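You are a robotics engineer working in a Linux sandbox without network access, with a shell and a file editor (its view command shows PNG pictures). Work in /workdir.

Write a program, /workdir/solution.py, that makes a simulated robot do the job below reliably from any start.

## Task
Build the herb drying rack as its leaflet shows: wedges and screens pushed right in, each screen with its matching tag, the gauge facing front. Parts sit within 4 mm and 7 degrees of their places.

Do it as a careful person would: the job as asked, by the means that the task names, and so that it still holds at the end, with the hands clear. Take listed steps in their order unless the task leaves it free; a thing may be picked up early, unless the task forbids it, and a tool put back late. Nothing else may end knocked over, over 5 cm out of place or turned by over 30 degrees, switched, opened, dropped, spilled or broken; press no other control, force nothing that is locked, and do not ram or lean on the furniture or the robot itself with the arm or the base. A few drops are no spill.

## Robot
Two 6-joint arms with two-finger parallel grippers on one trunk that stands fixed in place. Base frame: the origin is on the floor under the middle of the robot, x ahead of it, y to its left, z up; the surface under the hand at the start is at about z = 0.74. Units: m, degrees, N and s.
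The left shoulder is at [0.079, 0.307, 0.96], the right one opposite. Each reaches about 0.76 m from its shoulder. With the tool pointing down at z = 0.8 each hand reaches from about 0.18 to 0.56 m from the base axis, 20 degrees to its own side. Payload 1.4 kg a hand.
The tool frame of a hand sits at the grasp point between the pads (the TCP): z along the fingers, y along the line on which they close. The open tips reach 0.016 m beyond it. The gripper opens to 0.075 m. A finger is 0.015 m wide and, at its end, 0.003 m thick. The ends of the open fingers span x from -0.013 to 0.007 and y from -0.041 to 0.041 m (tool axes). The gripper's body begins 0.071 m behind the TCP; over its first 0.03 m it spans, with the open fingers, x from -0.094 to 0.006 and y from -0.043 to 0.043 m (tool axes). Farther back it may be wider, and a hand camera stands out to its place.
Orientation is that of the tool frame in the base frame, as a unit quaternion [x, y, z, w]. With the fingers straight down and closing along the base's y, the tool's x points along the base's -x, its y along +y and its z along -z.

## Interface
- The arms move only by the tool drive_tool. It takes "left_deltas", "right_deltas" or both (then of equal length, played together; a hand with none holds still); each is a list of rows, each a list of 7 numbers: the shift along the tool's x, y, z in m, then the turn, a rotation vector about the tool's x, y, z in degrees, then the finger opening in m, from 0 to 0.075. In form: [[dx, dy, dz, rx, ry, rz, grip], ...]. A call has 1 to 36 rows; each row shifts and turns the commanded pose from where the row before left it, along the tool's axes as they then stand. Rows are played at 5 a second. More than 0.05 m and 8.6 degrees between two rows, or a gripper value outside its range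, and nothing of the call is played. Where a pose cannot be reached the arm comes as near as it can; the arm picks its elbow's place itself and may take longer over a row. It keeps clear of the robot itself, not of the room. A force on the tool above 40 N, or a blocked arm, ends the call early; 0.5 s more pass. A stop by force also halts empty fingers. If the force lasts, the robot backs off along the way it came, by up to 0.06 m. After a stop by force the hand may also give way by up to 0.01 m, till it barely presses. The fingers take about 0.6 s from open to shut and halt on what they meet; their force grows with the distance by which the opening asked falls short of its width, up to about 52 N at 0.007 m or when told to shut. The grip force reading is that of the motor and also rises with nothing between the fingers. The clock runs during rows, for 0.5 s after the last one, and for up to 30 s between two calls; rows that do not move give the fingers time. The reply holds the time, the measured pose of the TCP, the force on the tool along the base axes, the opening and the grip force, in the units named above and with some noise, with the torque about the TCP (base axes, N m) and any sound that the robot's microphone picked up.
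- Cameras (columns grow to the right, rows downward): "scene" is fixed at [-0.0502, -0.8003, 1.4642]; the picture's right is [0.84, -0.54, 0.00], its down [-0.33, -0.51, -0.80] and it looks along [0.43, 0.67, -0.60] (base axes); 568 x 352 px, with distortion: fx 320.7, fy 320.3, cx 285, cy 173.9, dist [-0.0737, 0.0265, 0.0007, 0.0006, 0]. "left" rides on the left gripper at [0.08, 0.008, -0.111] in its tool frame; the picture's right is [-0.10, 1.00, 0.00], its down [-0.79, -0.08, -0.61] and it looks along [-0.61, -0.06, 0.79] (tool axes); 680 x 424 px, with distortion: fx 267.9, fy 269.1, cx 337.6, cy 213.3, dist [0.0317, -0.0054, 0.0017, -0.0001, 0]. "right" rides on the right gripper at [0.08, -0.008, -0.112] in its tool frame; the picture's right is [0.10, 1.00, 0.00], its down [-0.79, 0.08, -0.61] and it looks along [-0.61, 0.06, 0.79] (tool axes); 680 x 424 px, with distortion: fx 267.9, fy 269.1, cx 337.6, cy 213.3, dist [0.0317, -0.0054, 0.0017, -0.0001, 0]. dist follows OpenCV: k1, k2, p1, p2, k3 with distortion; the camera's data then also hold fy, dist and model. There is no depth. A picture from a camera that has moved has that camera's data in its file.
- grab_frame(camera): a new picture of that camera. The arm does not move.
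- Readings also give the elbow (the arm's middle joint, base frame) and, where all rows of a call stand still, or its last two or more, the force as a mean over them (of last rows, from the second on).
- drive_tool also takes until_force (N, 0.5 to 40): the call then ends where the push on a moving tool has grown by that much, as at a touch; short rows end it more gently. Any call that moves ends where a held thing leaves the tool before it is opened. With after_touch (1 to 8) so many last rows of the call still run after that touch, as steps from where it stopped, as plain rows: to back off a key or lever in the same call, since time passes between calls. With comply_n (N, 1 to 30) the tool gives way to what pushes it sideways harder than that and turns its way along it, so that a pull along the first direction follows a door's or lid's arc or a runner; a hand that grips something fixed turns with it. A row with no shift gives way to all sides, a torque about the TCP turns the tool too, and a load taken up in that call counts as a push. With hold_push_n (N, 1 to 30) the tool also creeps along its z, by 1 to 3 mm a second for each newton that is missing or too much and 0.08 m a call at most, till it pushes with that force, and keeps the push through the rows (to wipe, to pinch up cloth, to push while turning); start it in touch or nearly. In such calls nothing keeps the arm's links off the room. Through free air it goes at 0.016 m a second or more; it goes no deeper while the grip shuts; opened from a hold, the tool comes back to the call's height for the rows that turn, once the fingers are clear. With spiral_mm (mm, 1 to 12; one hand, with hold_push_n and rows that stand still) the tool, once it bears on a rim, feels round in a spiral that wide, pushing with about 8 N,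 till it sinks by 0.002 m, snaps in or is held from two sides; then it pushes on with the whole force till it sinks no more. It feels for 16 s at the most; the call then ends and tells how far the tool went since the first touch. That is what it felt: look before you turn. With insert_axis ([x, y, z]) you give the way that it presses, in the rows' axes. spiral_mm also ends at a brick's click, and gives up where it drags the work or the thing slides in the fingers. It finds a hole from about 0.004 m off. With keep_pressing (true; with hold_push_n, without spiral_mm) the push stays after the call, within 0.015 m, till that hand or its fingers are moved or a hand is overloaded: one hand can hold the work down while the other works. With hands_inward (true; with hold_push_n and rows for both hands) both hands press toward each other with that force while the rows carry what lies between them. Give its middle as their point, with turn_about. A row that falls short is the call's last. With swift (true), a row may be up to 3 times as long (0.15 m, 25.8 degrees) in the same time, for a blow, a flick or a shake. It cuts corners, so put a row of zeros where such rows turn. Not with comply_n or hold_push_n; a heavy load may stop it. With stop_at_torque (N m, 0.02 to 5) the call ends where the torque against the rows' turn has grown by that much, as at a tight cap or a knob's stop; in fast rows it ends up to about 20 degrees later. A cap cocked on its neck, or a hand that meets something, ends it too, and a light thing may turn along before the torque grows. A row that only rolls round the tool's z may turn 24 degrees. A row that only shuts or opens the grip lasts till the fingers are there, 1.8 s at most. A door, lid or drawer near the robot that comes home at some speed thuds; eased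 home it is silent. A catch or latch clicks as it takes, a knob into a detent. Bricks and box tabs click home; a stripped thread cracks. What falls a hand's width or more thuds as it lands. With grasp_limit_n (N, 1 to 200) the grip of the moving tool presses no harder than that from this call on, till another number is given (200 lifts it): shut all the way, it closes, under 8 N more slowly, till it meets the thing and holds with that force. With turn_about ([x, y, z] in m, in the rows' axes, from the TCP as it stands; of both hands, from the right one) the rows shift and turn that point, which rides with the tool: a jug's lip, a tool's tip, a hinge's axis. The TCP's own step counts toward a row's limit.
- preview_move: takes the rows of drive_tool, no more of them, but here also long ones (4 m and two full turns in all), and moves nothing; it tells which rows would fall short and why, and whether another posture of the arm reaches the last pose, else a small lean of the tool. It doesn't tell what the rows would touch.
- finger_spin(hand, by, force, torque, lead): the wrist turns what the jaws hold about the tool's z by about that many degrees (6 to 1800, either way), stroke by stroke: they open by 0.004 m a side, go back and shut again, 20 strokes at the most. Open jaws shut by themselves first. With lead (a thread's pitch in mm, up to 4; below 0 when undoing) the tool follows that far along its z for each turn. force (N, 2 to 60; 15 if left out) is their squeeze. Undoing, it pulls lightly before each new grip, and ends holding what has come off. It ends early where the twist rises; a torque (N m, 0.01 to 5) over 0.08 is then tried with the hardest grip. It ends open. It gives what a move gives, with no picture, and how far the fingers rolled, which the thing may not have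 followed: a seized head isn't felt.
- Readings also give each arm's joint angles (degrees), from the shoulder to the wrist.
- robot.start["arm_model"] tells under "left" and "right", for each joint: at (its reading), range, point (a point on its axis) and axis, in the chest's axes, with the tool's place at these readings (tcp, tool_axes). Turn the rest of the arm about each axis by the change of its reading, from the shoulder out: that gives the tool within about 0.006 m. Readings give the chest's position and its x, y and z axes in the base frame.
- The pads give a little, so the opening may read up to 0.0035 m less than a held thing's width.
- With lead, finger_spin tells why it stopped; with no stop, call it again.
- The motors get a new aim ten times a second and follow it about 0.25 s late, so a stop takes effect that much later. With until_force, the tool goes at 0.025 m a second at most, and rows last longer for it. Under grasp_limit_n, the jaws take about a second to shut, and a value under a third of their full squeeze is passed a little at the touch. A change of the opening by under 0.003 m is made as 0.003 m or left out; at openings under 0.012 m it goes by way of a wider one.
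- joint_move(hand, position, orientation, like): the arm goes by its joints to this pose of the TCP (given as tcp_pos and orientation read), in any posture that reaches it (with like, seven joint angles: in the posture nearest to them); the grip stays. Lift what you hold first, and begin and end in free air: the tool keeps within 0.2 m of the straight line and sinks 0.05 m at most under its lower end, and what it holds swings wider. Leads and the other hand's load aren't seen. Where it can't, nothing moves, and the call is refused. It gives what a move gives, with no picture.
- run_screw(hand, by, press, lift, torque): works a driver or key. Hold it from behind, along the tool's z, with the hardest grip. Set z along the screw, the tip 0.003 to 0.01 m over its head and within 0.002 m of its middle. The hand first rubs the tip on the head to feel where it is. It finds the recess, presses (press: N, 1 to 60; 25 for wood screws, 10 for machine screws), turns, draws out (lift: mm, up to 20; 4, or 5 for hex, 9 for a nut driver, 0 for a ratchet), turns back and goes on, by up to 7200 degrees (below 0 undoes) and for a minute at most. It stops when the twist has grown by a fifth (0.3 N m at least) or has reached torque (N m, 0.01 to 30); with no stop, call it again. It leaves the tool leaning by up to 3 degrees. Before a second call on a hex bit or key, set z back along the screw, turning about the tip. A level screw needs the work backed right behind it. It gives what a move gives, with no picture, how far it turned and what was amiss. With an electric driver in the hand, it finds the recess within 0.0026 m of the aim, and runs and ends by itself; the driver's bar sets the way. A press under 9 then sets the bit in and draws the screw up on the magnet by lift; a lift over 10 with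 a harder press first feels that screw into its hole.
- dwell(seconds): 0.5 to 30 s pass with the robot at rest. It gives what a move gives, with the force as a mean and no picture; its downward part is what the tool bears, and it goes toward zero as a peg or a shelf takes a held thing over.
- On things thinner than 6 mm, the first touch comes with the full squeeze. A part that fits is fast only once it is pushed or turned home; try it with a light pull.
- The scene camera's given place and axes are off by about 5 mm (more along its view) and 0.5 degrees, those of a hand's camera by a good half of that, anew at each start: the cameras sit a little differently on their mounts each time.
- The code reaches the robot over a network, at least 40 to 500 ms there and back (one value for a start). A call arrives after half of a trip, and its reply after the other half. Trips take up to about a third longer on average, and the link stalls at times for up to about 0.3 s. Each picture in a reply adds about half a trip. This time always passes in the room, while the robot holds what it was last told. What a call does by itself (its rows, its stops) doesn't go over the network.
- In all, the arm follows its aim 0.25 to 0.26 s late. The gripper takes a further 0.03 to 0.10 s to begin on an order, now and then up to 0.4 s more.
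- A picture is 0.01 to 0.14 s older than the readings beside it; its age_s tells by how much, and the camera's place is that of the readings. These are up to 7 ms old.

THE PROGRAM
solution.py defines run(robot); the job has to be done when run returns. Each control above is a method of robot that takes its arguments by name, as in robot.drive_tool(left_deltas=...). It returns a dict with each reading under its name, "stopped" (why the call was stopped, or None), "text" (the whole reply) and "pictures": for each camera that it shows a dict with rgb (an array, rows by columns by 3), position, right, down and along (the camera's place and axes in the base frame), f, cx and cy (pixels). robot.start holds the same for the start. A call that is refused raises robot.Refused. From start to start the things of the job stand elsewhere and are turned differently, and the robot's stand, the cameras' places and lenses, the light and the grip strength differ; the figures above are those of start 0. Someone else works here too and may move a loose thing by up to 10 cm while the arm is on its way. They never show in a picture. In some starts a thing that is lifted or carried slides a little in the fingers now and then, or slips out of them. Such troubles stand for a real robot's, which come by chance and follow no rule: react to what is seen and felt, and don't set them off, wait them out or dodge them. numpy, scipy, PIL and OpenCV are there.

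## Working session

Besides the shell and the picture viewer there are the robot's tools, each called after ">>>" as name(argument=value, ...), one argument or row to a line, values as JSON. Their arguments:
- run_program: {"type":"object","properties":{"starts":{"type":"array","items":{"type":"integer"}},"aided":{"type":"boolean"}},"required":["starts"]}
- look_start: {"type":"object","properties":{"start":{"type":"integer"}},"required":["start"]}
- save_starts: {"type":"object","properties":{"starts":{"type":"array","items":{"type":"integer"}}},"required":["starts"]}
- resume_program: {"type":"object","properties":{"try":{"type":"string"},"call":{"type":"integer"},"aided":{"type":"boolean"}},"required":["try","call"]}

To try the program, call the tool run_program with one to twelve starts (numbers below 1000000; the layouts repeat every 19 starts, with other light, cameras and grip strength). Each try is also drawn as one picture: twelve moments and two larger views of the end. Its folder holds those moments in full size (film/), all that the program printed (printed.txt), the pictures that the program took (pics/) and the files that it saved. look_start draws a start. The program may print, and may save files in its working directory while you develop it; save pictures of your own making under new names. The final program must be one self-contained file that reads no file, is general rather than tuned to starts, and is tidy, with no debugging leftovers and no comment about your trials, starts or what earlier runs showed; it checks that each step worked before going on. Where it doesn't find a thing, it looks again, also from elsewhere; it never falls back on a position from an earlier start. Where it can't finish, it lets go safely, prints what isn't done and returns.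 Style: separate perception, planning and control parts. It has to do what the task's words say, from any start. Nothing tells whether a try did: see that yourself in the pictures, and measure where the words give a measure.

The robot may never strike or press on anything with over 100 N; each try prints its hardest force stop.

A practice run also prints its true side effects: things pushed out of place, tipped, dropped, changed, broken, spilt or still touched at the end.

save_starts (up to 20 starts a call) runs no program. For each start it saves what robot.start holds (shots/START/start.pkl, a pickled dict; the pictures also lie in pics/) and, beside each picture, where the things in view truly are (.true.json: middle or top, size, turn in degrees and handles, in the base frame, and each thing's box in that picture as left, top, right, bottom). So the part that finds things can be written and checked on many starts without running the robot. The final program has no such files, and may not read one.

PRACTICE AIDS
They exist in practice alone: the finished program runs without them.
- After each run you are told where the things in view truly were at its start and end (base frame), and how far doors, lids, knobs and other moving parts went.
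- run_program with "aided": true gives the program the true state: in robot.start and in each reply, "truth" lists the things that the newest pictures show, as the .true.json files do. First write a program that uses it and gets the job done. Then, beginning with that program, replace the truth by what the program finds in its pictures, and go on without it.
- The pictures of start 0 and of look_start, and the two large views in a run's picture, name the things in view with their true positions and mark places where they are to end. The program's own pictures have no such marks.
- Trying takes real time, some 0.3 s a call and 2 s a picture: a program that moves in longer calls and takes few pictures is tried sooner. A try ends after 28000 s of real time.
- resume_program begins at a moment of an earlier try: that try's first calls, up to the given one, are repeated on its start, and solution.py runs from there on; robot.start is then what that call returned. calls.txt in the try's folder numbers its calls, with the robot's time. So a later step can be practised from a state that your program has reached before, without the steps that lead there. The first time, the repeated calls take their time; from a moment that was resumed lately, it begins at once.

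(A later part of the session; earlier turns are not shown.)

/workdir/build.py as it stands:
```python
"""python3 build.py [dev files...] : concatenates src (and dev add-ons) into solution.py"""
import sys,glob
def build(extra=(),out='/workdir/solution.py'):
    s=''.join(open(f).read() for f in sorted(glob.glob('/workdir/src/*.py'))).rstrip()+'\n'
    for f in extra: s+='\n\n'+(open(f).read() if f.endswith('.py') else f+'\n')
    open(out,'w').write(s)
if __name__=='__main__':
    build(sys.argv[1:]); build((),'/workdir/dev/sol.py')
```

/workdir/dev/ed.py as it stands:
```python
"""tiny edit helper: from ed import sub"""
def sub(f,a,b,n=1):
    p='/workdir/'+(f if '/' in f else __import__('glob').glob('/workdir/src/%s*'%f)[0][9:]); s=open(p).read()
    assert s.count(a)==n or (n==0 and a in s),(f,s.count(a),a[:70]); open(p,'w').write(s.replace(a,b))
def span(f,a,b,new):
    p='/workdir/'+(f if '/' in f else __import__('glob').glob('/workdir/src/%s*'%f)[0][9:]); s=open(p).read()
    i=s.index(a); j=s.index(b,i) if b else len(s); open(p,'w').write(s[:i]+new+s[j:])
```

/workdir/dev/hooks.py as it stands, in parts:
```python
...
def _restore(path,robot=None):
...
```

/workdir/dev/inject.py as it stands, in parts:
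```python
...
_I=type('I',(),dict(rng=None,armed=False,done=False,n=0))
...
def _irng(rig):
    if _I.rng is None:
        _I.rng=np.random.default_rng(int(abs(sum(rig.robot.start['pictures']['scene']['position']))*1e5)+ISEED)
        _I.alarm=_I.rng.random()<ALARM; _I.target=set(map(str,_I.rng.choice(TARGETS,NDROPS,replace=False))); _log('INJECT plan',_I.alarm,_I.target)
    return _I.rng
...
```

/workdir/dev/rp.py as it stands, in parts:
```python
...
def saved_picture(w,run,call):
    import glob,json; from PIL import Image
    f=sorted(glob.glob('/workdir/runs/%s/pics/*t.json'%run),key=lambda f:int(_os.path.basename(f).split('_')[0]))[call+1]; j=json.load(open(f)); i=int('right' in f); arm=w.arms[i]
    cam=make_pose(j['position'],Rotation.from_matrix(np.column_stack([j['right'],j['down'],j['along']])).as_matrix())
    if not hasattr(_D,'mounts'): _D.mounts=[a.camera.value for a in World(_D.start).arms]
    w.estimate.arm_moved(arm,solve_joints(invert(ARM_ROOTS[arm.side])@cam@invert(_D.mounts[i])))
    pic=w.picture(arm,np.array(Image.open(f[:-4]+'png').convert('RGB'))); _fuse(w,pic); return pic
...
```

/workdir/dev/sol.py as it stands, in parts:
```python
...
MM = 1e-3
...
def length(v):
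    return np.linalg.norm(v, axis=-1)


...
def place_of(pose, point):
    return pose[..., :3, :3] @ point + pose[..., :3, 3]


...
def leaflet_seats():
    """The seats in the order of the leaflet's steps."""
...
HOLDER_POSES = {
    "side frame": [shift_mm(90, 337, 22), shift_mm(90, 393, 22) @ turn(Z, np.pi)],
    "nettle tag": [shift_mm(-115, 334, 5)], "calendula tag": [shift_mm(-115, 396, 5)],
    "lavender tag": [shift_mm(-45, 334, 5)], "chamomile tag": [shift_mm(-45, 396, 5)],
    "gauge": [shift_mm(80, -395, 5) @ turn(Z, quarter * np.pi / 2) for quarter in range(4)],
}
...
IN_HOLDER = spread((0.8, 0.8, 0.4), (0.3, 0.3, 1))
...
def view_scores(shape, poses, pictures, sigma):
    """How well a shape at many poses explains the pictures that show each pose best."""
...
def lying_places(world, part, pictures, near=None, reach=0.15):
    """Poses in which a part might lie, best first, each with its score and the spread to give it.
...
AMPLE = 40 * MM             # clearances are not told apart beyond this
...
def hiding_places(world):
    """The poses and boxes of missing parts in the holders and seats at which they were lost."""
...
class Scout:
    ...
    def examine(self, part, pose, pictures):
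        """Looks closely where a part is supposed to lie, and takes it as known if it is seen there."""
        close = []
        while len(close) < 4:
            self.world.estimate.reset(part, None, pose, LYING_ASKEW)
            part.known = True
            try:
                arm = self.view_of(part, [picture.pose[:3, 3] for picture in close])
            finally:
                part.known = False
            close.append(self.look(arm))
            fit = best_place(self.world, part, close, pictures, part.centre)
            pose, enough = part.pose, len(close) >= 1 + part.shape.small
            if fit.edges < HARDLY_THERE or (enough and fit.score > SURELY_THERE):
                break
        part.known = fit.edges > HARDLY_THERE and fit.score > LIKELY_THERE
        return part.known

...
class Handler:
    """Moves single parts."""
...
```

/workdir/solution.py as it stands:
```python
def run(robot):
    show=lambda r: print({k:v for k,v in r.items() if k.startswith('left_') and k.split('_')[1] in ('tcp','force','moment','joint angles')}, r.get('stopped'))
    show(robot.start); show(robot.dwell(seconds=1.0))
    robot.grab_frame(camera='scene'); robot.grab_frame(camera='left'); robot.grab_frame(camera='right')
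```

>>> resume_program(
  try="058_start61",
  call=62,
  aided=true,
)

```text
start 61: the program ran to its end; ended at 156 s after 4 calls; force stops 0; side effects: dr side1 is still touched; picture: runs/059_start61/film.png
truly, at the start (base frame, m): side frame middle [0.575, 0.399, 0.872], turned -92.0 degrees; side frame middle [0.573, 0.347, 0.872], turned 88.0 degrees; top bar middle [0.359, -0.396, 0.76], turned -172.0 degrees; wedge key middle [0.338, -0.034, 0.764], turned 64.0 degrees; wedge key middle [0.578, -0.452, 0.747], turned 8.0 degrees; humidity gauge middle [0.542, -0.3, 0.783], turned -14.0 degrees; nettle screen middle [0.386, -0.19, 0.76], turned -92.0 degrees; nettle tag middle [0.368, 0.35, 0.771], turned -92.0 degrees; calendula screen middle [0.561, 0.214, 0.76], turned -92.0 degrees; calendula tag middle [0.37, 0.412, 0.771], turned -92.0 degrees; lavender screen middle [0.384, 0.212, 0.76], turned -119.0 degrees; lavender tag middle [0.438, 0.347, 0.771], turned -92.0 degrees; chamomile screen middle [0.546, -0.196, 0.76], turned -92.0 degrees; chamomile tag middle [0.44, 0.409, 0.771], turned -92.0 degrees; plantain salve tin middle [0.373, -0.616, 0.749], turned -92.0 degrees; teal work board middle [0.471, 0.012, 0.757], turned -92.0 degrees
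truly, at the end (base frame, m): side frame middle [0.575, 0.399, 0.872], turned -92.0 degrees; side frame middle [0.598, 0.352, 0.879], turned 88.0 degrees; top bar middle [0.359, -0.396, 0.76], turned -172.0 degrees; wedge key middle [0.338, -0.034, 0.764], turned 64.0 degrees; wedge key middle [0.578, -0.452, 0.747], turned 8.0 degrees; humidity gauge middle [0.542, -0.3, 0.783], turned -14.0 degrees; nettle screen middle [0.386, -0.19, 0.76], turned -92.0 degrees; calendula screen middle [0.561, 0.214, 0.76], turned -92.0 degrees; lavender screen middle [0.384, 0.212, 0.76], turned -119.0 degrees; chamomile screen middle [0.546, -0.196, 0.76], turned -92.0 degrees; rack base middle [0.546, 0.009, 0.765], turned -92.0 degrees; teal work board middle [0.471, 0.012, 0.757], turned -92.0 degrees; plantain salve tin middle [0.373, -0.616, 0.749], turned -92.0 degrees
{'left_tcp_pos': [0.6359, 0.3217, 0.9189], 'left_force': [-2.5, -1.7, 2.3], 'left_moment': [0.13, 0.12, 0.04], 'left_joint angles': [0.8, 40.2, 0.0, 73.4, 21.7, 97.3, -12.0]} None
{'left_tcp_pos': [0.6359, 0.3217, 0.9188], 'left_force': [-1.9, -1.8, 2.7], 'left_moment': [0.12, 0.06, 0.09], 'left_joint angles': [0.8, 40.2, 0.0, 73.4, 21.7, 97.3, -12.0]} None
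```

```bash
cd /workdir; python3 build.py; ls runs/059_start61/pics; python3 - <<'E'
import cv2,numpy as np,glob
fs=sorted(glob.glob('runs/059_start61/pics/*.png'))[-3:-1]+['runs/058_start61/o_022.jpg','runs/058_start61/o_023.jpg']
ims=[cv2.resize(cv2.imread(f),(850,530)) for f in fs]; print(fs)
cv2.imwrite('v/a.png',np.vstack([np.hstack(ims[:2]),np.hstack(ims[2:])]))
E
grep -n "def lose" -A10 src/44_world.py; grep -n "lost_at" src/*.py
```

```text
086_scene.json
086_scene.png
087_left.json
087_left.png
088_right.json
088_right.png
['runs/059_start61/pics/086_scene.png', 'runs/059_start61/pics/087_left.png', 'runs/058_start61/o_022.jpg', 'runs/058_start61/o_023.jpg']
132:    def lose(self, part):
133-        """Takes a part, and all that it holds, to be no longer where it was."""
134-        for other in self.held_by(part):
135-            self.lose(other)
136-        if part.seat is not None:
137-            part.seat.part, part.seat.done = None, False
138-        part.value, part.lost_at = part.pose, part.centre
139-        part.parent, part.seat, part.known = None, None, False
140-
141-    def holders_of(self, seat):
142-        return [holder.part for holder in seat.holders] or [self.base]
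src/40_estimate.py:57:    there, and lost_at where it was last if it has gone missing."""
src/40_estimate.py:61:        self.kind, self.grip, self.seat, self.lost_at = kind, None, None, None
src/44_world.py:138:        part.value, part.lost_at = part.pose, part.centre
src/46_find.py:78:    shape, rng, fallen = part.shape, world.rng, part.lost_at is not None
src/50_space.py:90:    for part in (part for part in world.parts if not part.known and part.lost_at is not None):
src/50_space.py:93:            if length(place_of(pose, part.shape.centre) - part.lost_at) < AMPLE:
src/70_scout.py:114:        circles = [(part.lost_at, reach) for reach in (0.13, 0.25) if part.lost_at is not None] + 2 * [(None, None)]
src/78_build.py:23:        world, last_pose, lost_at, part.seat = self.world, part.pose, part.lost_at, seat
src/78_build.py:30:            part.lost_at = lost_at
src/78_build.py:36:        at_seat = part.lost_at is not None and (seat.vain_searches or length(part.lost_at - home) < part.kind.depth + 2 * HOVER)
```

View /workdir/v/a.png

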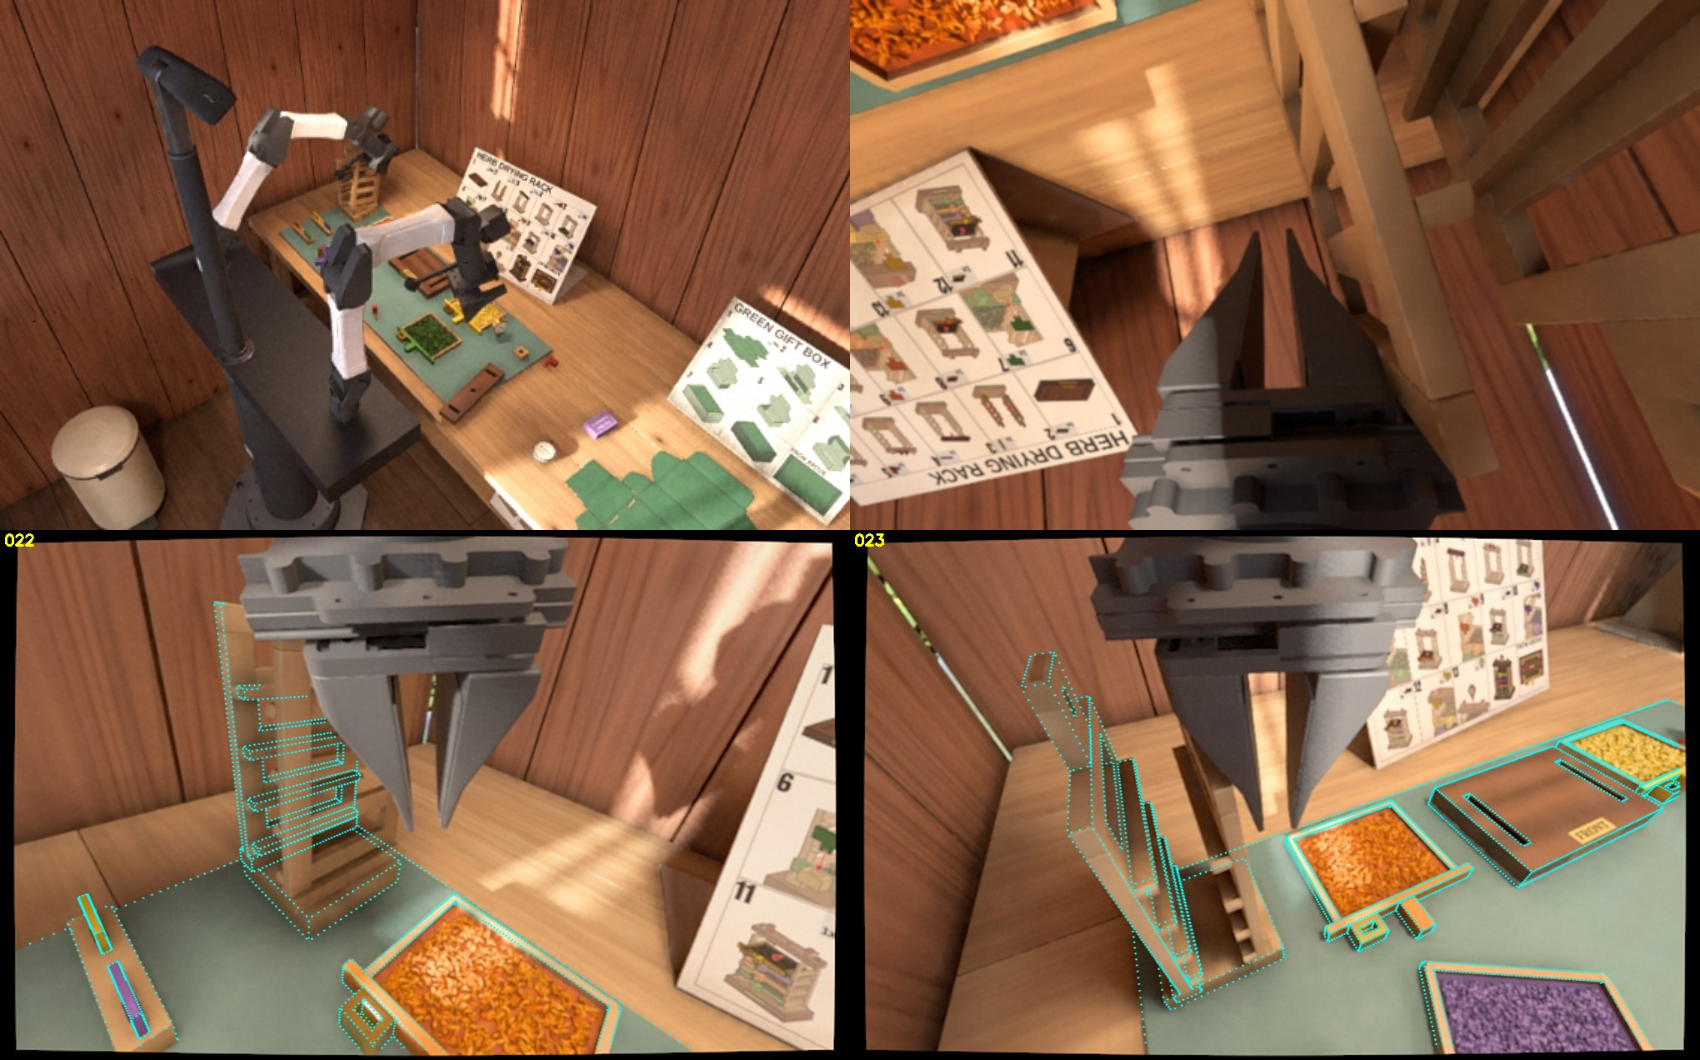

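```bash
cd /workdir; sed -n 50,155p src/46_find.py; sed -n 40,70p src/40_estimate.py; grep -n "\.known = " src/*.py
```

```text
    results, paints = [], np.unique(shape.sketch[1][0].labels)
    for level in (min(levels), min(max(levels), 30 * MM)):
        points = np.column_stack([places, ground.under(places) + level])
        totals, counts = np.zeros(len(places)), np.ones(len(places))
        for picture in pictures:
            local = transform(invert(picture.pose), points)
            totals += np.max([picture.paint_evidence(paint, local, 2, shape.small) for paint in paints], 0)
            counts += picture.shows(points)
        results.append(totals / counts)
    return np.max(results, 0)


def view_scores(shape, poses, pictures, sigma):
    """How well a shape at many poses explains the pictures that show each pose best."""
    centres = place_of(poses, shape.centre)
    weights = np.array([p.shows(centres) * np.minimum(0.25 / length(centres - p.pose[:3, 3]), 1) ** 2 for p in pictures])
    weights[weights < np.sort(weights, 0)[-min(len(pictures), PICTURES_PER_POSE)]] = 0
    scores = np.zeros(len(poses))
    for picture, weight in zip(pictures, weights):
        if weight.any():
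            scores[weight > 0] += weight[weight > 0] * match_scores(shape, poses[weight > 0], picture, sigma)
    return scores / (weights.sum(0) + 0.35)


def lying_places(world, part, pictures, near=None, reach=0.15):
    """Poses in which a part might lie, best first, each with its score and the spread to give it.
    The search covers the whole work area, or the reach around and below a point.  A part that has gone
    missing may have fallen, and so lie in more ways than one that was laid out."""
    shape, rng, fallen = part.shape, world.rng, part.lost_at is not None
    ground = Ground(world, part, 0.0 if near is None else near[2])
    twins = np.array([other.centre for other in world.parts if other.kind is part.kind and other.known]).reshape(-1, 3)
    ways = [(pose, steady) for pose, steady in shape.rests if pose[2, 2] > 0.99 or fallen or not part.kind.level]
    rests, supports = np.array([pose for pose, _ in ways]), shape.probes[:90]
    likelihoods = np.array([steady + 20 * DEG * shape.small + 40 * DEG * (pose[2, 2] > 0.99) for pose, steady in ways])
    large, places = not shape.small, area_grid(5 * MM)
    if near is not None:
        places = places[np.argsort(length(places - near[:2]))[:int(np.pi * (reach / (5 * MM)) ** 2)]]
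    odds = np.exp((4 if large else 6) * colour_map(shape, pictures, places, ground))
    odds *= np.where(ground.under(places) > 1 * MM, 0.7 if fallen else 0.1, 1) * np.where(near_board(world, places), 1, 0.2)
    count = min(16000, 3000 + 7000 * fallen + 12 * len(places)) if large else min(30000, 16000 + 6 * len(places))
    samples = np.column_stack([places[rng.choice(len(places), count, p=odds / odds.sum())] + rng.normal(0, 3 * MM, (count, 2)),
                               rng.normal(0, DEG, (count, 2)) * rng.choice([0, 0, 4, 10 * fallen] if large else [0, 0, 18], (count, 1)),
                               rng.uniform(-np.pi, np.pi, count),
                               rng.choice(len(rests), count, p=likelihoods / likelihoods.sum())])

    def poses_of(rows, lean=1):
        upright = turn(Z, rows[:, 4]) @ rests[np.rint(rows[:, 5]).astype(int)]
        leaning = turn(X, lean * rows[:, 2]) @ turn(Y, lean * rows[:, 3]) @ upright
        return ground.dropped(supports, shifted(leaning, np.pad(rows[:, :2], ((0, 0), (0, 1)))))

    def taken(poses):
        return (length((place_of(poses, shape.centre)[..., None, :] - twins) * (1, 1, 0.5)) < 22 * MM).any(-1)

    def score(rows, sigma):
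        poses = poses_of(rows)
        raised = place_of(poses, shape.mass_centre)[:, 2] - rests[np.rint(rows[:, 5]).astype(int), 2] @ [*shape.mass_centre, 1]
        return (view_scores(shape, poses, pictures, sigma) - taken(poses) - (0.04 if fallen else 0.12) * (raised > 6 * MM)
                - 0.08 * length(rows[:, 2:4]))

    widths = np.array([15 * MM, 15 * MM, 2 * DEG, 2 * DEG, 12 * DEG, 1e-6] if large else
                      [7 * MM, 7 * MM, 6 * DEG, 6 * DEG, 25 * DEG, 1e-6])
    sigmas = [8, 8, 8, 4, 4, 4, 2, 2, 2, 2] if large else [4, 4, 2, 2, 2, 2, 1, 1, 1, 1]
    rows, scores = climb_peaks(score, samples, widths, sigmas, rng, 10 + count // 600)
    result = []
    for pose, flat, value in zip(poses_of(rows), poses_of(rows, 0), scores):
        under = ground.under(transform(flat, shape.mass_centre + 8 * MM * sphere_directions(12)))
        shift, lean = gap_between(pose, flat)
        level = np.ptp(under) < 1 * MM and shift < 6 * MM and lean < (1.5 if fallen and large else 8) * DEG
        result.append((flat, value, LYING_FLAT) if level else (pose, value, LYING_ASKEW))
    for pose in HOLDER_POSES.get(part.name, ()):
        if (near is None or length(pose[:2, 3] - near[:2]) < reach) and not taken(pose):
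            result.append((pose, view_scores(shape, pose[None], pictures, 2)[0] + 0.1, IN_HOLDER))
    return sorted(result, key=lambda place: -place[1])


def distinct_places(places, count, distance, angle=np.pi):
    """The first few places of a list that differ from each other by a distance or an angle."""
    result = []
    for place in places:
        gaps = [gap_between(place[0], other[0]) for other in result]
        if len(result) < count and all(shift > distance or turned > angle for shift, turned in gaps):
            result.append(place)
    return result


def shows_elsewhere(world, part, picture):
    """Whether a picture shows a lying part clearly better somewhere near than where it is thought to be."""
    belief, (pose, _, spreads) = world.estimate.belief(), lying_places(world, part, [picture], part.centre, 0.11)[0]
    fit = world.lay_on([picture], part, pose, spreads)
    world.estimate.restore(belief)
    return fit.score > picture.fits[part].score + CLEARLY_BETTER and fit.extent > picture.fits[part].extent / 2


def best_place(world, part, close, others, near):
    """Lays a part where it best explains some close pictures of the ground near a point; returns that fit."""
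    part.known = False
    places = distinct_places(lying_places(world, part, close + others, near, 35 * MM), 4, 4 * MM, 12 * DEG)
    scores = [world.lay_on(close, part, pose, spreads).score + 0.3 * score for pose, score, spreads in places]
    pose, _, spreads = places[np.argmax(scores)]
    if part.kind.look_alike is not None:
        fit, other_way = world.lay_on(close, part, pose, spreads), part.pose @ part.kind.look_alike
        if world.lay_on(close, part, other_way, LYING_ASKEW).score > fit.score + CLEARLY_BETTER / 2:
            pose, spreads = other_way, LYING_ASKEW
    return world.lay_on(close, part, pose, spreads)


    """A frame with a shape.  It takes part in seeing and planning only while it is known."""

    def __init__(self, name, shape, parent=None, value=np.eye(4), known=True):
        super().__init__(parent, value)
        self.name, self.shape, self.known = name, shape, known

    @property
    def centre(self):
        return place_of(self.pose, self.shape.centre)

    @property
    def held(self):
        return isinstance(self.parent, Arm)


class Part(Body):
    """A loose part of the kit.  grip is how it was last taken, seat its place in the rack once it is
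    there, and lost_at where it was last if it has gone missing."""

    def __init__(self, kind):
        super().__init__(kind.name, kind.shape, known=False)
        self.kind, self.grip, self.seat, self.lost_at = kind, None, None, None


class Arm(Frame):
    """An arm.  As a frame it is the true pose of the tool, and its value is the error terms."""

    def __init__(self, side, robot_frame):
        super().__init__(Frame(robot_frame, ARM_ROOTS[side]), ARM_ERROR_USUAL)
        self.side = side
        self.camera = Frame(self, np.eye(4))
src/40_estimate.py:44:        self.name, self.shape, self.known = name, shape, known
src/44_world.py:139:        part.parent, part.seat, part.known = None, None, False
src/44_world.py:400:        part.parent, part.value, part.known = None, pose, True
src/46_find.py:145:    part.known = False
src/70_scout.py:91:            part.known = True
src/70_scout.py:95:                part.known = False
src/70_scout.py:101:        part.known = fit.edges > HARDLY_THERE and fit.score > LIKELY_THERE
src/70_scout.py:106:        part.known = False
src/70_scout.py:152:                part.known = True
src/78_build.py:26:        part.known = True
```

```bash
cd /workdir/dev; diff -rq ../src src_v2; cat > e2.py <<'E'
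from ed import *
sub('40','''    there, and lost_at where it was last if it has gone missing."""''','''    there, and lost_at where it was last if it has gone missing.  It is supposed while its pose is only a guess."""''')
sub('40','''        self.kind, self.grip, self.seat, self.lost_at = kind, None, None, None
''','''        self.kind, self.grip, self.seat, self.lost_at, self.supposed = kind, None, None, None, False

    def lost_over(self, pose):
        """Whether it went missing at, or straight above, a pose."""
        return self.lost_at is not None and length((place_of(pose, self.shape.centre) - self.lost_at)[:2]) < 40 * MM
''')
sub('50','''    for part in (part for part in world.parts if not part.known and part.lost_at is not None):
        seats = [world.base.pose @ seat.nominal for seat in world.seats if seat.kind is part.kind]
        for pose in [*HOLDER_POSES.get(part.name, ()), *seats]:
            if length(place_of(pose, part.shape.centre) - part.lost_at) < AMPLE:
                yield pose, part.shape.boxes
''','''    for part in (part for part in world.parts if part.supposed or not part.known):
        seats = [world.base.pose @ seat.nominal for seat in world.seats if seat.kind is part.kind]
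        for pose in filter(part.lost_over, [*HOLDER_POSES.get(part.name, ()), *seats]):
            yield pose, part.shape.boxes
''')
sub('70','''            part.known = True
            try:''','''            part.known = part.supposed = True
            try:''')
sub('70','''            finally:
                part.known = False
''','''            finally:
                part.known = part.supposed = False
''')
E
PYTHONPATH=. python3 e2.py; cd ..; python3 build.py; cd dev; export OMP_NUM_THREADS=1 OPENBLAS_NUM_THREADS=1; cat > k4.py <<'E'
from rp import *
import rp
_D=rp._D; _D.save=False
run='058_start61'
for ns in ((22,23),(24,25),(27,28),(29,30)):
    w=rp._restore('/workdir/runs/%s/ck_drift_c60.pkl'%run).world
    p=[p for p in w.parts if not p.known][0]; p.lost_at=p.centre
    pics=[saved_picture(w,run,n) for n in ns]
    print(ns,np.round(p.lost_at/MM),len(list(hiding_places(w))),[('%.2f'%s+'H'*(sp is IN_HOLDER)) for T,s,sp in lying_places(w,p,pics,p.lost_at,0.13) ][:3],[('%.2f'%s+'H'*(sp is IN_HOLDER)) for i,(T,s,sp) in enumerate(lying_places(w,p,pics,p.lost_at*(1,1,0),0.13)) if i<3 or sp is IN_HOLDER])
E
python3 k4.py 2>&1 | grep -v "^ *[0-9]* c[0-9]"
```

```text
Files ../src/50_space.py and src_v2/50_space.py differ
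Files ../src/52_grips.py and src_v2/52_grips.py differ
Files ../src/78_build.py and src_v2/78_build.py differ
(22, 23) [ 96. 341. 174.] 1 ['0.32H', '0.25', '0.23'] ['0.32H', '0.23', '0.22']
(24, 25) [ 96. 341. 174.] 1 ['0.20', '0.19', '0.19'] ['0.20', '0.20', '0.20', '0.12H']
(27, 28) [ 96. 341. 174.] 1 ['0.31', '0.29', '0.25'] ['0.30', '0.25', '0.24', '0.12H']
(29, 30) [ 96. 341. 174.] 1 ['0.21H', '0.16', '0.16'] ['0.21H', '0.16', '0.15']
```

```bash
cd /workdir/dev; cat > e3.py <<'E'
from ed import *
sub('46','''            result.append((pose, view_scores(shape, pose[None], pictures, 2)[0] + 0.1, IN_HOLDER))
''','''            head_start = 0.35 if large and part.lost_over(pose) else 0.1
            result.append((pose, view_scores(shape, pose[None], pictures, 2)[0] + head_start, IN_HOLDER))
''')
E
grep -n "small" ../src/20_shapes.py; cat inject.py; cat ../di; python3 - <<'E'
exec(open('/workdir/dev/sol.py').read())
for s in leaflet_seats(): print(s.name,s.kind.shape.small,end='; ')
E
```

```text
90:        self.small = self.radius < 50 * MM
# dev: fault injection
import warnings; warnings.simplefilter('ignore')
_I=type('I',(),dict(rng=None,armed=False,done=False,n=0))
_carry0,_still0,_drive0=Handler.carry,Scout.still_lies,Rig.drive
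def _irng(rig):
    if _I.rng is None:
        _I.rng=np.random.default_rng(int(abs(sum(rig.robot.start['pictures']['scene']['position']))*1e5)+ISEED)
        _I.alarm=_I.rng.random()<ALARM; _I.target=set(map(str,_I.rng.choice(TARGETS,NDROPS,replace=False))); _log('INJECT plan',_I.alarm,_I.target)
    return _I.rng
def _still(s,a,p):
    _irng(s.rig); r=_still0(s,a,p)
    if _I.alarm: _I.alarm=False; _log('INJECT alarm'); return False
    return r
def _carry(s,part,station):
    _irng(s.rig); _I.now=next(x for x in s.world.seats if x.part is None).name; _I.armed=_I.now in _I.target
    try: return _carry0(s,part,station)
    finally: _I.armed=False
def _drive(s,arm,aims,leads,still=0,**o):
    if _I.armed and s.world.load_of(arm) is not None and len(aims)>6:
        _I.armed=False; _I.target.remove(_I.now); k=_I.rng.integers(2,len(aims)); _drive0(s,arm,aims[:k],leads[:k]); _log('INJECT drop',k,len(aims))
        s.robot.drive_tool(**{arm.side+'_deltas':[[0]*6+[min(arm.opening+0.02,0.075)]]*5})
        s._take(s.robot.drive_tool(**{arm.side+'_deltas':[[0]*7]*2}))
        for e in s.world.arms: s.orders[e].in_doubt=True
        raise Setback('injected drop '+_I.now)
    return _drive0(s,arm,aims,leads,still,**o)
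Handler.carry,Scout.still_lies,Rig.drive=_carry,_still,_drive
#!/bin/bash
cd /workdir; python3 build.py dev/hooks.py dev/traces.py dev/inject.py dev/run_steps.py "CK=None;STEPS=14;ISEED=0;ALARM=0;$1" && tail -1 solution.py && (cd /tmp && python3 -c "import runpy;runpy.run_path('/workdir/solution.py');print('imports')")
right frame False; left frame False; top bar False; right wedge True; left wedge True; nettle screen False; nettle tag True; calendula screen False; calendula tag True; lavender screen False; lavender tag True; chamomile screen False; chamomile tag True; gauge True; 
```

```bash
cd /workdir/dev; PYTHONPATH=. python3 e3.py; cat >> inject.py <<'E'
_grasp0=Handler.grasp
def _grasp(s,part,transfer):
    loose=part.parent is None; _grasp0(s,part,transfer); _irng(s.rig)
    if globals().get('ONLIFT') and loose: _I.now=next(x for x in s.world.seats if x.part is None).name; _I.armed=_I.now in _I.target
Handler.grasp=_grasp
E
cd ..; python3 build.py; python3 dev/lint.py; ./di "ONLIFT=1;NDROPS=1;TARGETS=['right frame','left frame'];STEPS=2"
```

```text
unused ['run']
attrs {'CELL', 'grab_frame', 'equations', 'Refused', 'joint_move', 'drive_tool', 'dwell', 'start', 'vertices', 'stop'}
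lines 3429 longest 142
CK=None;STEPS=14;ISEED=0;ALARM=0;ONLIFT=1;NDROPS=1;TARGETS=['right frame','left frame'];STEPS=2
imports
```

>>> run_program(
  starts=[61,62,63,64,65,66,67,68],
  aided=true,
)

```text
start 61: the program ran to its end; ended at 1633 s after 567 calls; force stops 0; side effects: gift salve was pushed out of place; gift soap was pushed out of place; picture: runs/060_start61/film.png
truly, at the start (base frame, m): side frame middle [0.575, 0.399, 0.872], turned -92.0 degrees; side frame middle [0.573, 0.347, 0.872], turned 88.0 degrees; top bar middle [0.359, -0.396, 0.76], turned -172.0 degrees; wedge key middle [0.338, -0.034, 0.764], turned 64.0 degrees; wedge key middle [0.578, -0.452, 0.747], turned 8.0 degrees; humidity gauge middle [0.542, -0.3, 0.783], turned -14.0 degrees; nettle screen middle [0.386, -0.19, 0.76], turned -92.0 degrees; nettle tag middle [0.368, 0.35, 0.771], turned -92.0 degrees; calendula screen middle [0.561, 0.214, 0.76], turned -92.0 degrees; calendula tag middle [0.37, 0.412, 0.771], turned -92.0 degrees; lavender screen middle [0.384, 0.212, 0.76], turned -119.0 degrees; lavender tag middle [0.438, 0.347, 0.771], turned -92.0 degrees; chamomile screen middle [0.546, -0.196, 0.76], turned -92.0 degrees; chamomile tag middle [0.44, 0.409, 0.771], turned -92.0 degrees; plantain salve tin middle [0.373, -0.616, 0.749], turned -92.0 degrees; teal work board middle [0.471, 0.012, 0.757], turned -92.0 degrees
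truly, at the end (base frame, m): side frame middle [0.734, 0.274, 0.749], turned -31.0 degrees; side frame middle [0.521, 0.35, 0.872], turned 89.0 degrees; top bar middle [0.321, -0.396, 0.76], turned -170.0 degrees; wedge key middle [0.512, -0.679, 0.747], turned -10.0 degrees; humidity gauge middle [0.502, -0.288, 0.764], turned -19.0 degrees; nettle screen middle [0.343, -0.19, 0.76], turned -91.0 degrees; nettle tag middle [0.314, 0.349, 0.771], turned -91.0 degrees; calendula screen middle [0.51, 0.217, 0.76], turned -91.0 degrees; calendula tag middle [0.316, 0.411, 0.771], turned -91.0 degrees; lavender screen middle [0.333, 0.212, 0.76], turned -118.0 degrees; chamomile screen middle [0.502, -0.193, 0.76], turned -91.0 degrees; chamomile tag middle [0.386, 0.41, 0.771], turned -91.0 degrees; plantain salve tin middle [0.359, -0.666, 0.749], turned -73.0 degrees
Setback: injected drop right frame
Setback: the left arm was stopped: stopped in row 34 (left hand): the held thing left the tool; the commanded pose is now the measured one
Setback: the left arm has not arrived
Setback: the left arm has not arrived
Setback: the side frame was not found
Setback: the left arm has not arrived
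Setback: the left arm has not arrived
Setback: the left arm has not arrived
Setback: the left arm has not arrived
Setback: the side frame was not found
Setback: the left arm has not arrived
Setback: the left arm has not arrived
Setback: the left arm has not arrived
Setback: the side frame was not found
Setback: the left arm has not arrived
Setback: the left arm has not arrived
Setback: the side frame was not found
Setback: the left arm has not arrived
Setback: the left arm has not arrived
Setback: the side frame was not found
UNDONE ['right frame'] True

start 62: the program ran to its end; ended at 1090 s after 430 calls; force stops 0; side effects: none; picture: runs/060_start62/film.png
truly, at the start (base frame, m): side frame middle [0.612, 0.294, 0.872], turned -92.0 degrees; side frame middle [0.61, 0.242, 0.872], turned 88.0 degrees; top bar middle [0.544, -0.425, 0.76], turned -2.0 degrees; wedge key middle [0.337, -0.438, 0.764], turned 148.0 degrees; wedge key middle [0.382, -0.556, 0.747], turned 165.0 degrees; humidity gauge middle [0.571, -0.491, 0.788], turned -92.0 degrees; nettle screen middle [0.421, -0.295, 0.76], turned -92.0 degrees; nettle tag middle [0.405, 0.245, 0.771], turned -92.0 degrees; calendula screen middle [0.597, 0.109, 0.76], turned -92.0 degrees; calendula tag middle [0.408, 0.307, 0.771], turned -92.0 degrees; lavender screen middle [0.437, 0.115, 0.76], turned -92.0 degrees; lavender tag middle [0.475, 0.243, 0.771], turned -92.0 degrees; chamomile screen middle [0.581, -0.301, 0.76], turned -92.0 degrees; chamomile tag middle [0.478, 0.304, 0.771], turned -92.0 degrees; teal work board middle [0.507, -0.093, 0.757], turned -92.0 degrees; rack base middle [0.582, -0.096, 0.765], turned -92.0 degrees
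truly, at the end (base frame, m): side frame middle [0.76, 0.288, 0.798], turned -92.0 degrees; side frame middle [0.578, -0.166, 0.876], turned 88.0 degrees; top bar middle [0.544, -0.425, 0.76], turned -2.0 degrees; wedge key middle [0.337, -0.438, 0.764], turned 148.0 degrees; wedge key middle [0.382, -0.556, 0.747], turned 165.0 degrees; humidity gauge middle [0.571, -0.491, 0.788], turned -92.0 degrees; nettle screen middle [0.421, -0.295, 0.76], turned -92.0 degrees; calendula screen middle [0.597, 0.109, 0.76], turned -92.0 degrees; lavender screen middle [0.437, 0.115, 0.76], turned -92.0 degrees; chamomile screen middle [0.581, -0.301, 0.76], turned -92.0 degrees; plantain salve tin middle [0.407, -0.72, 0.749], turned -92.0 degrees; wrapped soap middle [0.565, -0.756, 0.749], turned -8.0 degrees
Setback: injected drop left frame
Setback: the side frame was not found
Setback: the side frame was not found
Setback: the side frame was not found
Setback: the side frame was not found
Setback: the side frame was not found
UNDONE ['left frame'] True

start 63: the program ran to its end; ended at 2045 s after 706 calls; force stops 1, the hardest at 52 N; side effects: dr side1 is still touched; picture: runs/060_start63/film.png
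truly, at the start (base frame, m): side frame middle [0.525, 0.359, 0.872], turned -90.0 degrees; side frame middle [0.525, 0.307, 0.872], turned 90.0 degrees; top bar middle [0.488, -0.362, 0.76], turned 0.0 degrees; wedge key middle [0.282, -0.051, 0.764], turned -177.0 degrees; wedge key middle [0.363, -0.459, 0.764], turned -5.0 degrees; humidity gauge middle [0.518, -0.427, 0.788], turned -90.0 degrees; nettle screen middle [0.36, -0.238, 0.76], turned -90.0 degrees; nettle tag middle [0.32, 0.301, 0.771], turned -90.0 degrees; calendula screen middle [0.518, 0.173, 0.76], turned -90.0 degrees; calendula tag middle [0.32, 0.363, 0.771], turned -90.0 degrees; lavender screen middle [0.358, 0.172, 0.76], turned -90.0 degrees; lavender tag middle [0.39, 0.301, 0.771], turned -90.0 degrees; chamomile screen middle [0.52, -0.237, 0.76], turned -90.0 degrees; chamomile tag middle [0.39, 0.363, 0.771], turned -90.0 degrees; teal work board middle [0.437, -0.032, 0.757], turned -90.0 degrees; plantain salve tin middle [0.365, -0.663, 0.749], turned -90.0 degrees
truly, at the end (base frame, m): side frame middle [0.63, 0.136, 0.827], turned -89.0 degrees; side frame middle [0.31, -0.422, 0.891], turned 37.0 degrees; top bar middle [0.437, -0.615, 0.76], turned 5.0 degrees; wedge key middle [0.324, -0.682, 0.764], turned -5.0 degrees; humidity gauge middle [0.48, -0.651, 0.788], turned -90.0 degrees; nettle screen middle [0.286, -0.484, 0.76], turned -103.0 degrees; nettle tag middle [0.289, 0.079, 0.771], turned -90.0 degrees; calendula screen middle [0.486, -0.051, 0.76], turned -90.0 degrees; calendula tag middle [0.29, 0.141, 0.771], turned -90.0 degrees; lavender screen middle [0.326, -0.05, 0.76], turned -90.0 degrees; chamomile screen middle [0.425, -0.52, 0.76],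 turned -91.0 degrees; chamomile tag middle [0.36, 0.14, 0.771], turned -90.0 degrees; rack base middle [0.354, -0.391, 0.774], turned -143.0 degrees; teal work board middle [0.403, -0.256, 0.757], turned -90.0 degrees; plantain salve tin middle [0.362, -0.712, 0.749], turned -81.0 degrees
Setback: injected drop left frame
Setback: the left arm has not arrived
Setback: the left arm has not arrived
Setback: the left arm has not arrived
Setback: the left arm was stopped: stopped in row 5 (left hand): the held thing left the tool; the commanded pose is now the measured one
Setback: the left arm has not arrived
Setback: the left arm has not arrived
Setback: the right arm has not arrived
Setback: the right arm has not arrived
Setback: the right arm has not arrived
Setback: the right arm has not arrived
Setback: the right arm has not arrived
Setback: the right arm was stopped: stopped in row 11 (right hand): the force on the tool passed its limit at 52 N (the readings are from after the stop); the commanded pose is now the measured one
Setback: the right arm has not arrived
Setback: the right arm has not arrived
Setback: the right arm has not arrived
Setback: the right arm has not arrived
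Setback: the side frame was not found
Setback: the side frame was not found
Setback: the right arm has not arrived
Setback: the side frame was not found
Setback: the side frame was not found
Setback: the side frame was not found
UNDONE ['left frame'] True

start 64: the program ran to its end; ended at 985 s after 351 calls; force stops 1, the hardest at 40 N; side effects: none; picture: runs/060_start64/film.png
truly, at the start (base frame, m): side frame middle [0.522, 0.252, 0.872], turned -91.0 degrees; side frame middle [0.522, 0.2, 0.872], turned 89.0 degrees; top bar middle [0.475, -0.469, 0.76], turned -1.0 degrees; wedge key middle [0.332, -0.211, 0.764], turned 18.0 degrees; wedge key middle [0.541, -0.531, 0.764], turned -153.0 degrees; humidity gauge middle [0.334, -0.581, 0.758], turned -13.0 degrees; nettle screen middle [0.335, -0.342, 0.76], turned -165.0 degrees; nettle tag middle [0.317, 0.197, 0.771], turned -91.0 degrees; calendula screen middle [0.513, 0.066, 0.76], turned -91.0 degrees; calendula tag middle [0.317, 0.259, 0.771], turned -91.0 degrees; lavender screen middle [0.353, 0.068, 0.76], turned -91.0 degrees; lavender tag middle [0.387, 0.196, 0.771], turned -91.0 degrees; chamomile screen middle [0.508, -0.344, 0.76], turned -91.0 degrees; chamomile tag middle [0.387, 0.258, 0.771], turned -91.0 degrees; teal work board middle [0.428, -0.138, 0.757], turned -91.0 degrees; rack base middle [0.503, -0.139, 0.765], turned -91.0 degrees
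truly, at the end (base frame, m): side frame middle [0.581, 0.01, 0.872], turned -97.0 degrees; side frame middle [0.595, -0.039, 0.878], turned 83.0 degrees; top bar middle [0.456, -0.701, 0.76], turned -7.0 degrees; wedge key middle [0.342, -0.429, 0.764], turned 12.0 degrees; wedge key middle [0.515, -0.77, 0.764], turned -159.0 degrees; humidity gauge middle [0.304, -0.792, 0.758], turned -6.0 degrees; nettle screen middle [0.33, -0.56, 0.76], turned -172.0 degrees; nettle tag middle [0.371, -0.022, 0.771], turned -97.0 degrees; calendula screen middle [0.552, -0.174, 0.76], turned -97.0 degrees; lavender screen middle [0.393, -0.155, 0.76], turned -97.0 degrees; chamomile screen middle [0.503, -0.581, 0.76], turned -97.0 degrees; teal work board middle [0.446, -0.368, 0.757], turned -97.0 degrees; rack base middle [0.52, -0.376, 0.765], turned -97.0 degrees; herb drying rack leaflet middle [0.756, -0.229, 0.873], turned -88.0 degrees
Setback: injected drop right frame
Setback: the left arm was stopped: stopped in row 21 (left hand): the force on the tool passed its limit at 40 N (the readings are from after the stop); the commanded pose is now the measured one
Setback: the side frame was not found
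Setback: the side frame was not found
Setback: the side frame was not found
Setback: the left arm has not arrived
Setback: the left arm has not arrived
Setback: the side frame isn't seen in its seat
Setback: the side frame was not found
Setback: the left arm has not arrived
Setback: the side frame was not found
UNDONE ['right frame'] True

start 65: the program ran to its end; ended at 510 s after 224 calls; force stops 0; side effects: none; picture: runs/060_start65/film.png
truly, at the start (base frame, m): side frame middle [0.604, 0.313, 0.872], turned -95.0 degrees; side frame middle [0.599, 0.262, 0.872], turned 85.0 degrees; top bar middle [0.498, -0.401, 0.76], turned -5.0 degrees; wedge key middle [0.303, -0.446, 0.764], turned 130.0 degrees; wedge key middle [0.633, -0.442, 0.747], turned -90.0 degrees; humidity gauge middle [0.526, -0.514, 0.771], turned -101.0 degrees; nettle screen middle [0.382, -0.265, 0.76], turned -95.0 degrees; nettle tag middle [0.395, 0.276, 0.771], turned -95.0 degrees; calendula screen middle [0.579, 0.129, 0.76], turned -95.0 degrees; calendula tag middle [0.401, 0.337, 0.771], turned -95.0 degrees; lavender screen middle [0.42, 0.144, 0.76], turned -95.0 degrees; lavender tag middle [0.465, 0.269, 0.771], turned -95.0 degrees; chamomile screen middle [0.542, -0.279, 0.76], turned -95.0 degrees; chamomile tag middle [0.47, 0.331, 0.771], turned -95.0 degrees; teal work board middle [0.479, -0.068, 0.757], turned -95.0 degrees; rack base middle [0.553, -0.075, 0.765], turned -95.0 degrees
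truly, at the end (base frame, m): side frame middle [0.56, -0.005, 0.876], turned -96.0 degrees; side frame middle [0.547, -0.144, 0.876], turned 85.0 degrees; top bar middle [0.498, -0.401, 0.76], turned -5.0 degrees; wedge key middle [0.303, -0.446, 0.764], turned 130.0 degrees; wedge key middle [0.633, -0.442, 0.747], turned -90.0 degrees; humidity gauge middle [0.526, -0.514, 0.771], turned -101.0 degrees; nettle screen middle [0.382, -0.265, 0.76], turned -95.0 degrees; nettle tag middle [0.395, 0.275, 0.771], turned -95.0 degrees; calendula screen middle [0.58, 0.129, 0.76], turned -95.0 degrees; lavender screen middle [0.42, 0.143, 0.76], turned -95.0 degrees; lavender tag middle [0.465, 0.269, 0.771], turned -95.0 degrees; chamomile screen middle [0.542, -0.28, 0.76], turned -95.0 degrees; chamomile tag middle [0.471, 0.331, 0.771], turned -95.0 degrees; teal work board middle [0.479, -0.068, 0.757], turned -95.0 degrees; rack base middle [0.554, -0.075, 0.765], turned -95.0 degrees; herb drying rack leaflet middle [0.776, -0.189, 0.873], turned -100.0 degrees
Setback: injected drop right frame
Setback: the left arm was stopped: stopped in row 4 (left hand): the held thing left the tool; the commanded pose is now the measured one
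Setback: the left arm has not arrived

start 66: the program ran to its end; ended at 431 s after 172 calls; force stops 0; side effects: none; picture: runs/060_start66/film.png
truly, at the start (base frame, m): side frame middle [0.612, 0.331, 0.872], turned -96.0 degrees; side frame middle [0.607, 0.279, 0.872], turned 84.0 degrees; top bar middle [0.496, -0.382, 0.76], turned -6.0 degrees; wedge key middle [0.373, -0.429, 0.764], turned -172.0 degrees; wedge key middle [0.317, -0.476, 0.759], turned 94.0 degrees; humidity gauge middle [0.512, -0.475, 0.783], turned -112.0 degrees; nettle screen middle [0.382, -0.244, 0.76], turned -96.0 degrees; nettle tag middle [0.402, 0.296, 0.771], turned -96.0 degrees; calendula screen middle [0.585, 0.147, 0.76], turned -96.0 degrees; calendula tag middle [0.409, 0.358, 0.771], turned -96.0 degrees; lavender screen middle [0.426, 0.164, 0.76], turned -96.0 degrees; lavender tag middle [0.472, 0.289, 0.771], turned -96.0 degrees; chamomile screen middle [0.542, -0.261, 0.76], turned -96.0 degrees; chamomile tag middle [0.478, 0.35, 0.771], turned -96.0 degrees; teal work board middle [0.481, -0.048, 0.757], turned -96.0 degrees; rack base middle [0.556, -0.056, 0.765], turned -96.0 degrees
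truly, at the end (base frame, m): side frame middle [0.564, 0.013, 0.876], turned -96.0 degrees; side frame middle [0.548, -0.126, 0.876], turned 84.0 degrees; top bar middle [0.496, -0.382, 0.76], turned -6.0 degrees; wedge key middle [0.373, -0.429, 0.764], turned -172.0 degrees; wedge key middle [0.317, -0.477, 0.759], turned 94.0 degrees; humidity gauge middle [0.512, -0.475, 0.783], turned -112.0 degrees; nettle screen middle [0.382, -0.244, 0.76], turned -96.0 degrees; calendula screen middle [0.585, 0.147, 0.76], turned -96.0 degrees; lavender screen middle [0.426, 0.164, 0.76], turned -96.0 degrees; chamomile screen middle [0.542, -0.261, 0.76], turned -96.0 degrees; teal work board middle [0.481, -0.048, 0.757], turned -96.0 degrees; rack base middle [0.556, -0.056, 0.765], turned -96.0 degrees; herb drying rack leaflet middle [0.776, -0.161, 0.873], turned -99.0 degrees
Setback: injected drop left frame
Setback: there is no free way for the left arm
Setback: there is no free way for the left arm

start 67: the program ran to its end; ended at 902 s after 368 calls; force stops 3, the hardest at 41 N; side effects: none; picture: runs/060_start67/film.png
truly, at the start (base frame, m): side frame middle [0.48, 0.442, 0.872], turned -88.0 degrees; side frame middle [0.482, 0.39, 0.872], turned 92.0 degrees; top bar middle [0.467, -0.28, 0.76], turned 2.0 degrees; wedge key middle [0.297, -0.383, 0.764], turned 163.0 degrees; wedge key middle [0.533, -0.34, 0.764], turned -96.0 degrees; humidity gauge middle [0.5, -0.344, 0.788], turned -88.0 degrees; nettle screen middle [0.335, -0.16, 0.76], turned -88.0 degrees; nettle tag middle [0.277, 0.378, 0.771], turned -88.0 degrees; calendula screen middle [0.479, 0.256, 0.76], turned -88.0 degrees; calendula tag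 middle [0.275, 0.44, 0.771], turned -88.0 degrees; lavender screen middle [0.319, 0.25, 0.76], turned -88.0 degrees; lavender tag middle [0.347, 0.38, 0.771], turned -88.0 degrees; chamomile screen middle [0.511, -0.142, 0.76], turned 91.0 degrees; chamomile tag middle [0.345, 0.442, 0.771], turned -88.0 degrees; plantain salve tin middle [0.354, -0.585, 0.749], turned -88.0 degrees; wrapped soap middle [0.515, -0.609, 0.749], turned -4.0 degrees
truly, at the end (base frame, m): side frame middle [0.55, 0.253, 0.765], turned 164.0 degrees; side frame middle [0.437, 0.258, 0.872], turned 93.0 degrees; top bar middle [0.437, -0.412, 0.76], turned 3.0 degrees; wedge key middle [0.27, -0.519, 0.764], turned 164.0 degrees; wedge key middle [0.505, -0.466, 0.764], turned -94.0 degrees; humidity gauge middle [0.47, -0.475, 0.788], turned -87.0 degrees; nettle screen middle [0.302, -0.295, 0.76], turned -86.0 degrees; nettle tag middle [0.231, 0.241, 0.771], turned -86.0 degrees; calendula screen middle [0.436, 0.123, 0.76], turned -87.0 degrees; calendula tag middle [0.227, 0.303, 0.771], turned -87.0 degrees; lavender screen middle [0.276, 0.113, 0.76], turned -86.0 degrees; lavender tag middle [0.301, 0.245, 0.771], turned -87.0 degrees; chamomile screen middle [0.477, -0.274, 0.76], turned 92.0 degrees; chamomile tag middle [0.297, 0.307, 0.771], turned -86.0 degrees; rack base middle [0.441, -0.082, 0.765], turned -87.0 degrees; teal work board middle [0.366, -0.086, 0.757], turned -87.0 degrees
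Setback: injected drop right frame
Setback: the left arm was stopped: stopped in row 20 (left hand): the force on the tool passed its limit at 40 N (the readings are from after the stop); the commanded pose is now the measured one
Setback: the left arm has not arrived
Setback: the left arm has not arrived
Setback: the left arm has not arrived
Setback: the left arm has not arrived
Setback: the left arm has not arrived
Setback: the left arm has not arrived
Setback: the left arm has not arrived
Setback: the left arm has not arrived
Setback: the left arm has not arrived
Setback: the left arm has not arrived
Setback: the left arm has not arrived
Setback: the left arm has not arrived
Setback: the left arm has not arrived
Setback: the left arm has not arrived
Setback: the left arm was stopped: stopped in row 19 (left hand): the arm was blocked (hand on something outside); the commanded pose is now the measured one
Setback: the left arm has not arrived
Setback: the left arm has not arrived
Setback: the left arm was stopped: stopped in row 12 (left hand): the force on the tool passed its limit at 40 N (the readings are from after the stop); the commanded pose is now the measured one
Setback: the left arm has not arrived
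Setback: the left arm has not arrived
Setback: the left arm has not arrived
Setback: the left arm has not arrived
Setback: the left arm has not arrived
Setback: the left arm has not arrived
Setback: the left arm has not arrived
Setback: the left arm has not arrived
Setback: the left arm has not arrived
Setback: the left arm was stopped: stopped in row 19 (left hand): the force on the tool passed its limit at 41 N (the readings are from after the stop); the commanded pose is now the measured one
UNDONE ['right frame'] True

start 68: the program ran to its end; ended at 412 s after 163 calls; force stops 0; side effects: none; picture: runs/060_start68/film.png
truly, at the start (base frame, m): side frame middle [0.519, 0.322, 0.872], turned -87.0 degrees; side frame middle [0.522, 0.27, 0.872], turned 93.0 degrees; top bar middle [0.521, -0.4, 0.76], turned 3.0 degrees; wedge key middle [0.349, -0.086, 0.764], turned 144.0 degrees; wedge key middle [0.483, -0.516, 0.747], turned -176.0 degrees; humidity gauge middle [0.56, -0.496, 0.783], turned -62.0 degrees; nettle screen middle [0.386, -0.283, 0.76], turned -87.0 degrees; nettle tag middle [0.318, 0.253, 0.771], turned -87.0 degrees; calendula screen middle [0.539, 0.149, 0.76], turned -74.0 degrees; calendula tag middle [0.314, 0.315, 0.771], turned -87.0 degrees; lavender screen middle [0.362, 0.126, 0.76], turned -87.0 degrees; lavender tag middle [0.387, 0.257, 0.771], turned -87.0 degrees; chamomile screen middle [0.546, -0.273, 0.76], turned -87.0 degrees; chamomile tag middle [0.384, 0.319, 0.771], turned -87.0 degrees; teal work board middle [0.452, -0.074, 0.757], turned -87.0 degrees; rack base middle [0.527, -0.069, 0.765], turned -87.0 degrees
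truly, at the end (base frame, m): side frame middle [0.523, 0.001, 0.876], turned -87.0 degrees; side frame middle [0.531, -0.139, 0.876], turned 94.0 degrees; top bar middle [0.521, -0.4, 0.76], turned 3.0 degrees; wedge key middle [0.349, -0.086, 0.764], turned 144.0 degrees; wedge key middle [0.483, -0.516, 0.747], turned -176.0 degrees; humidity gauge middle [0.56, -0.496, 0.783], turned -62.0 degrees; nettle screen middle [0.386, -0.283, 0.76], turned -87.0 degrees; nettle tag middle [0.318, 0.253, 0.771], turned -87.0 degrees; calendula screen middle [0.539, 0.149, 0.76], turned -74.0 degrees; calendula tag middle [0.314, 0.315, 0.771], turned -87.0 degrees; lavender screen middle [0.362, 0.126, 0.76], turned -87.0 degrees; lavender tag middle [0.387, 0.257, 0.771], turned -87.0 degrees; chamomile screen middle [0.546, -0.273, 0.76], turned -87.0 degrees; chamomile tag middle [0.384, 0.319, 0.771], turned -87.0 degrees; teal work board middle [0.452, -0.074, 0.757], turned -87.0 degrees; rack base middle [0.527, -0.069, 0.765], turned -87.0 degrees
Setback: injected drop left frame
Setback: the side frame has shifted in the fingers
```

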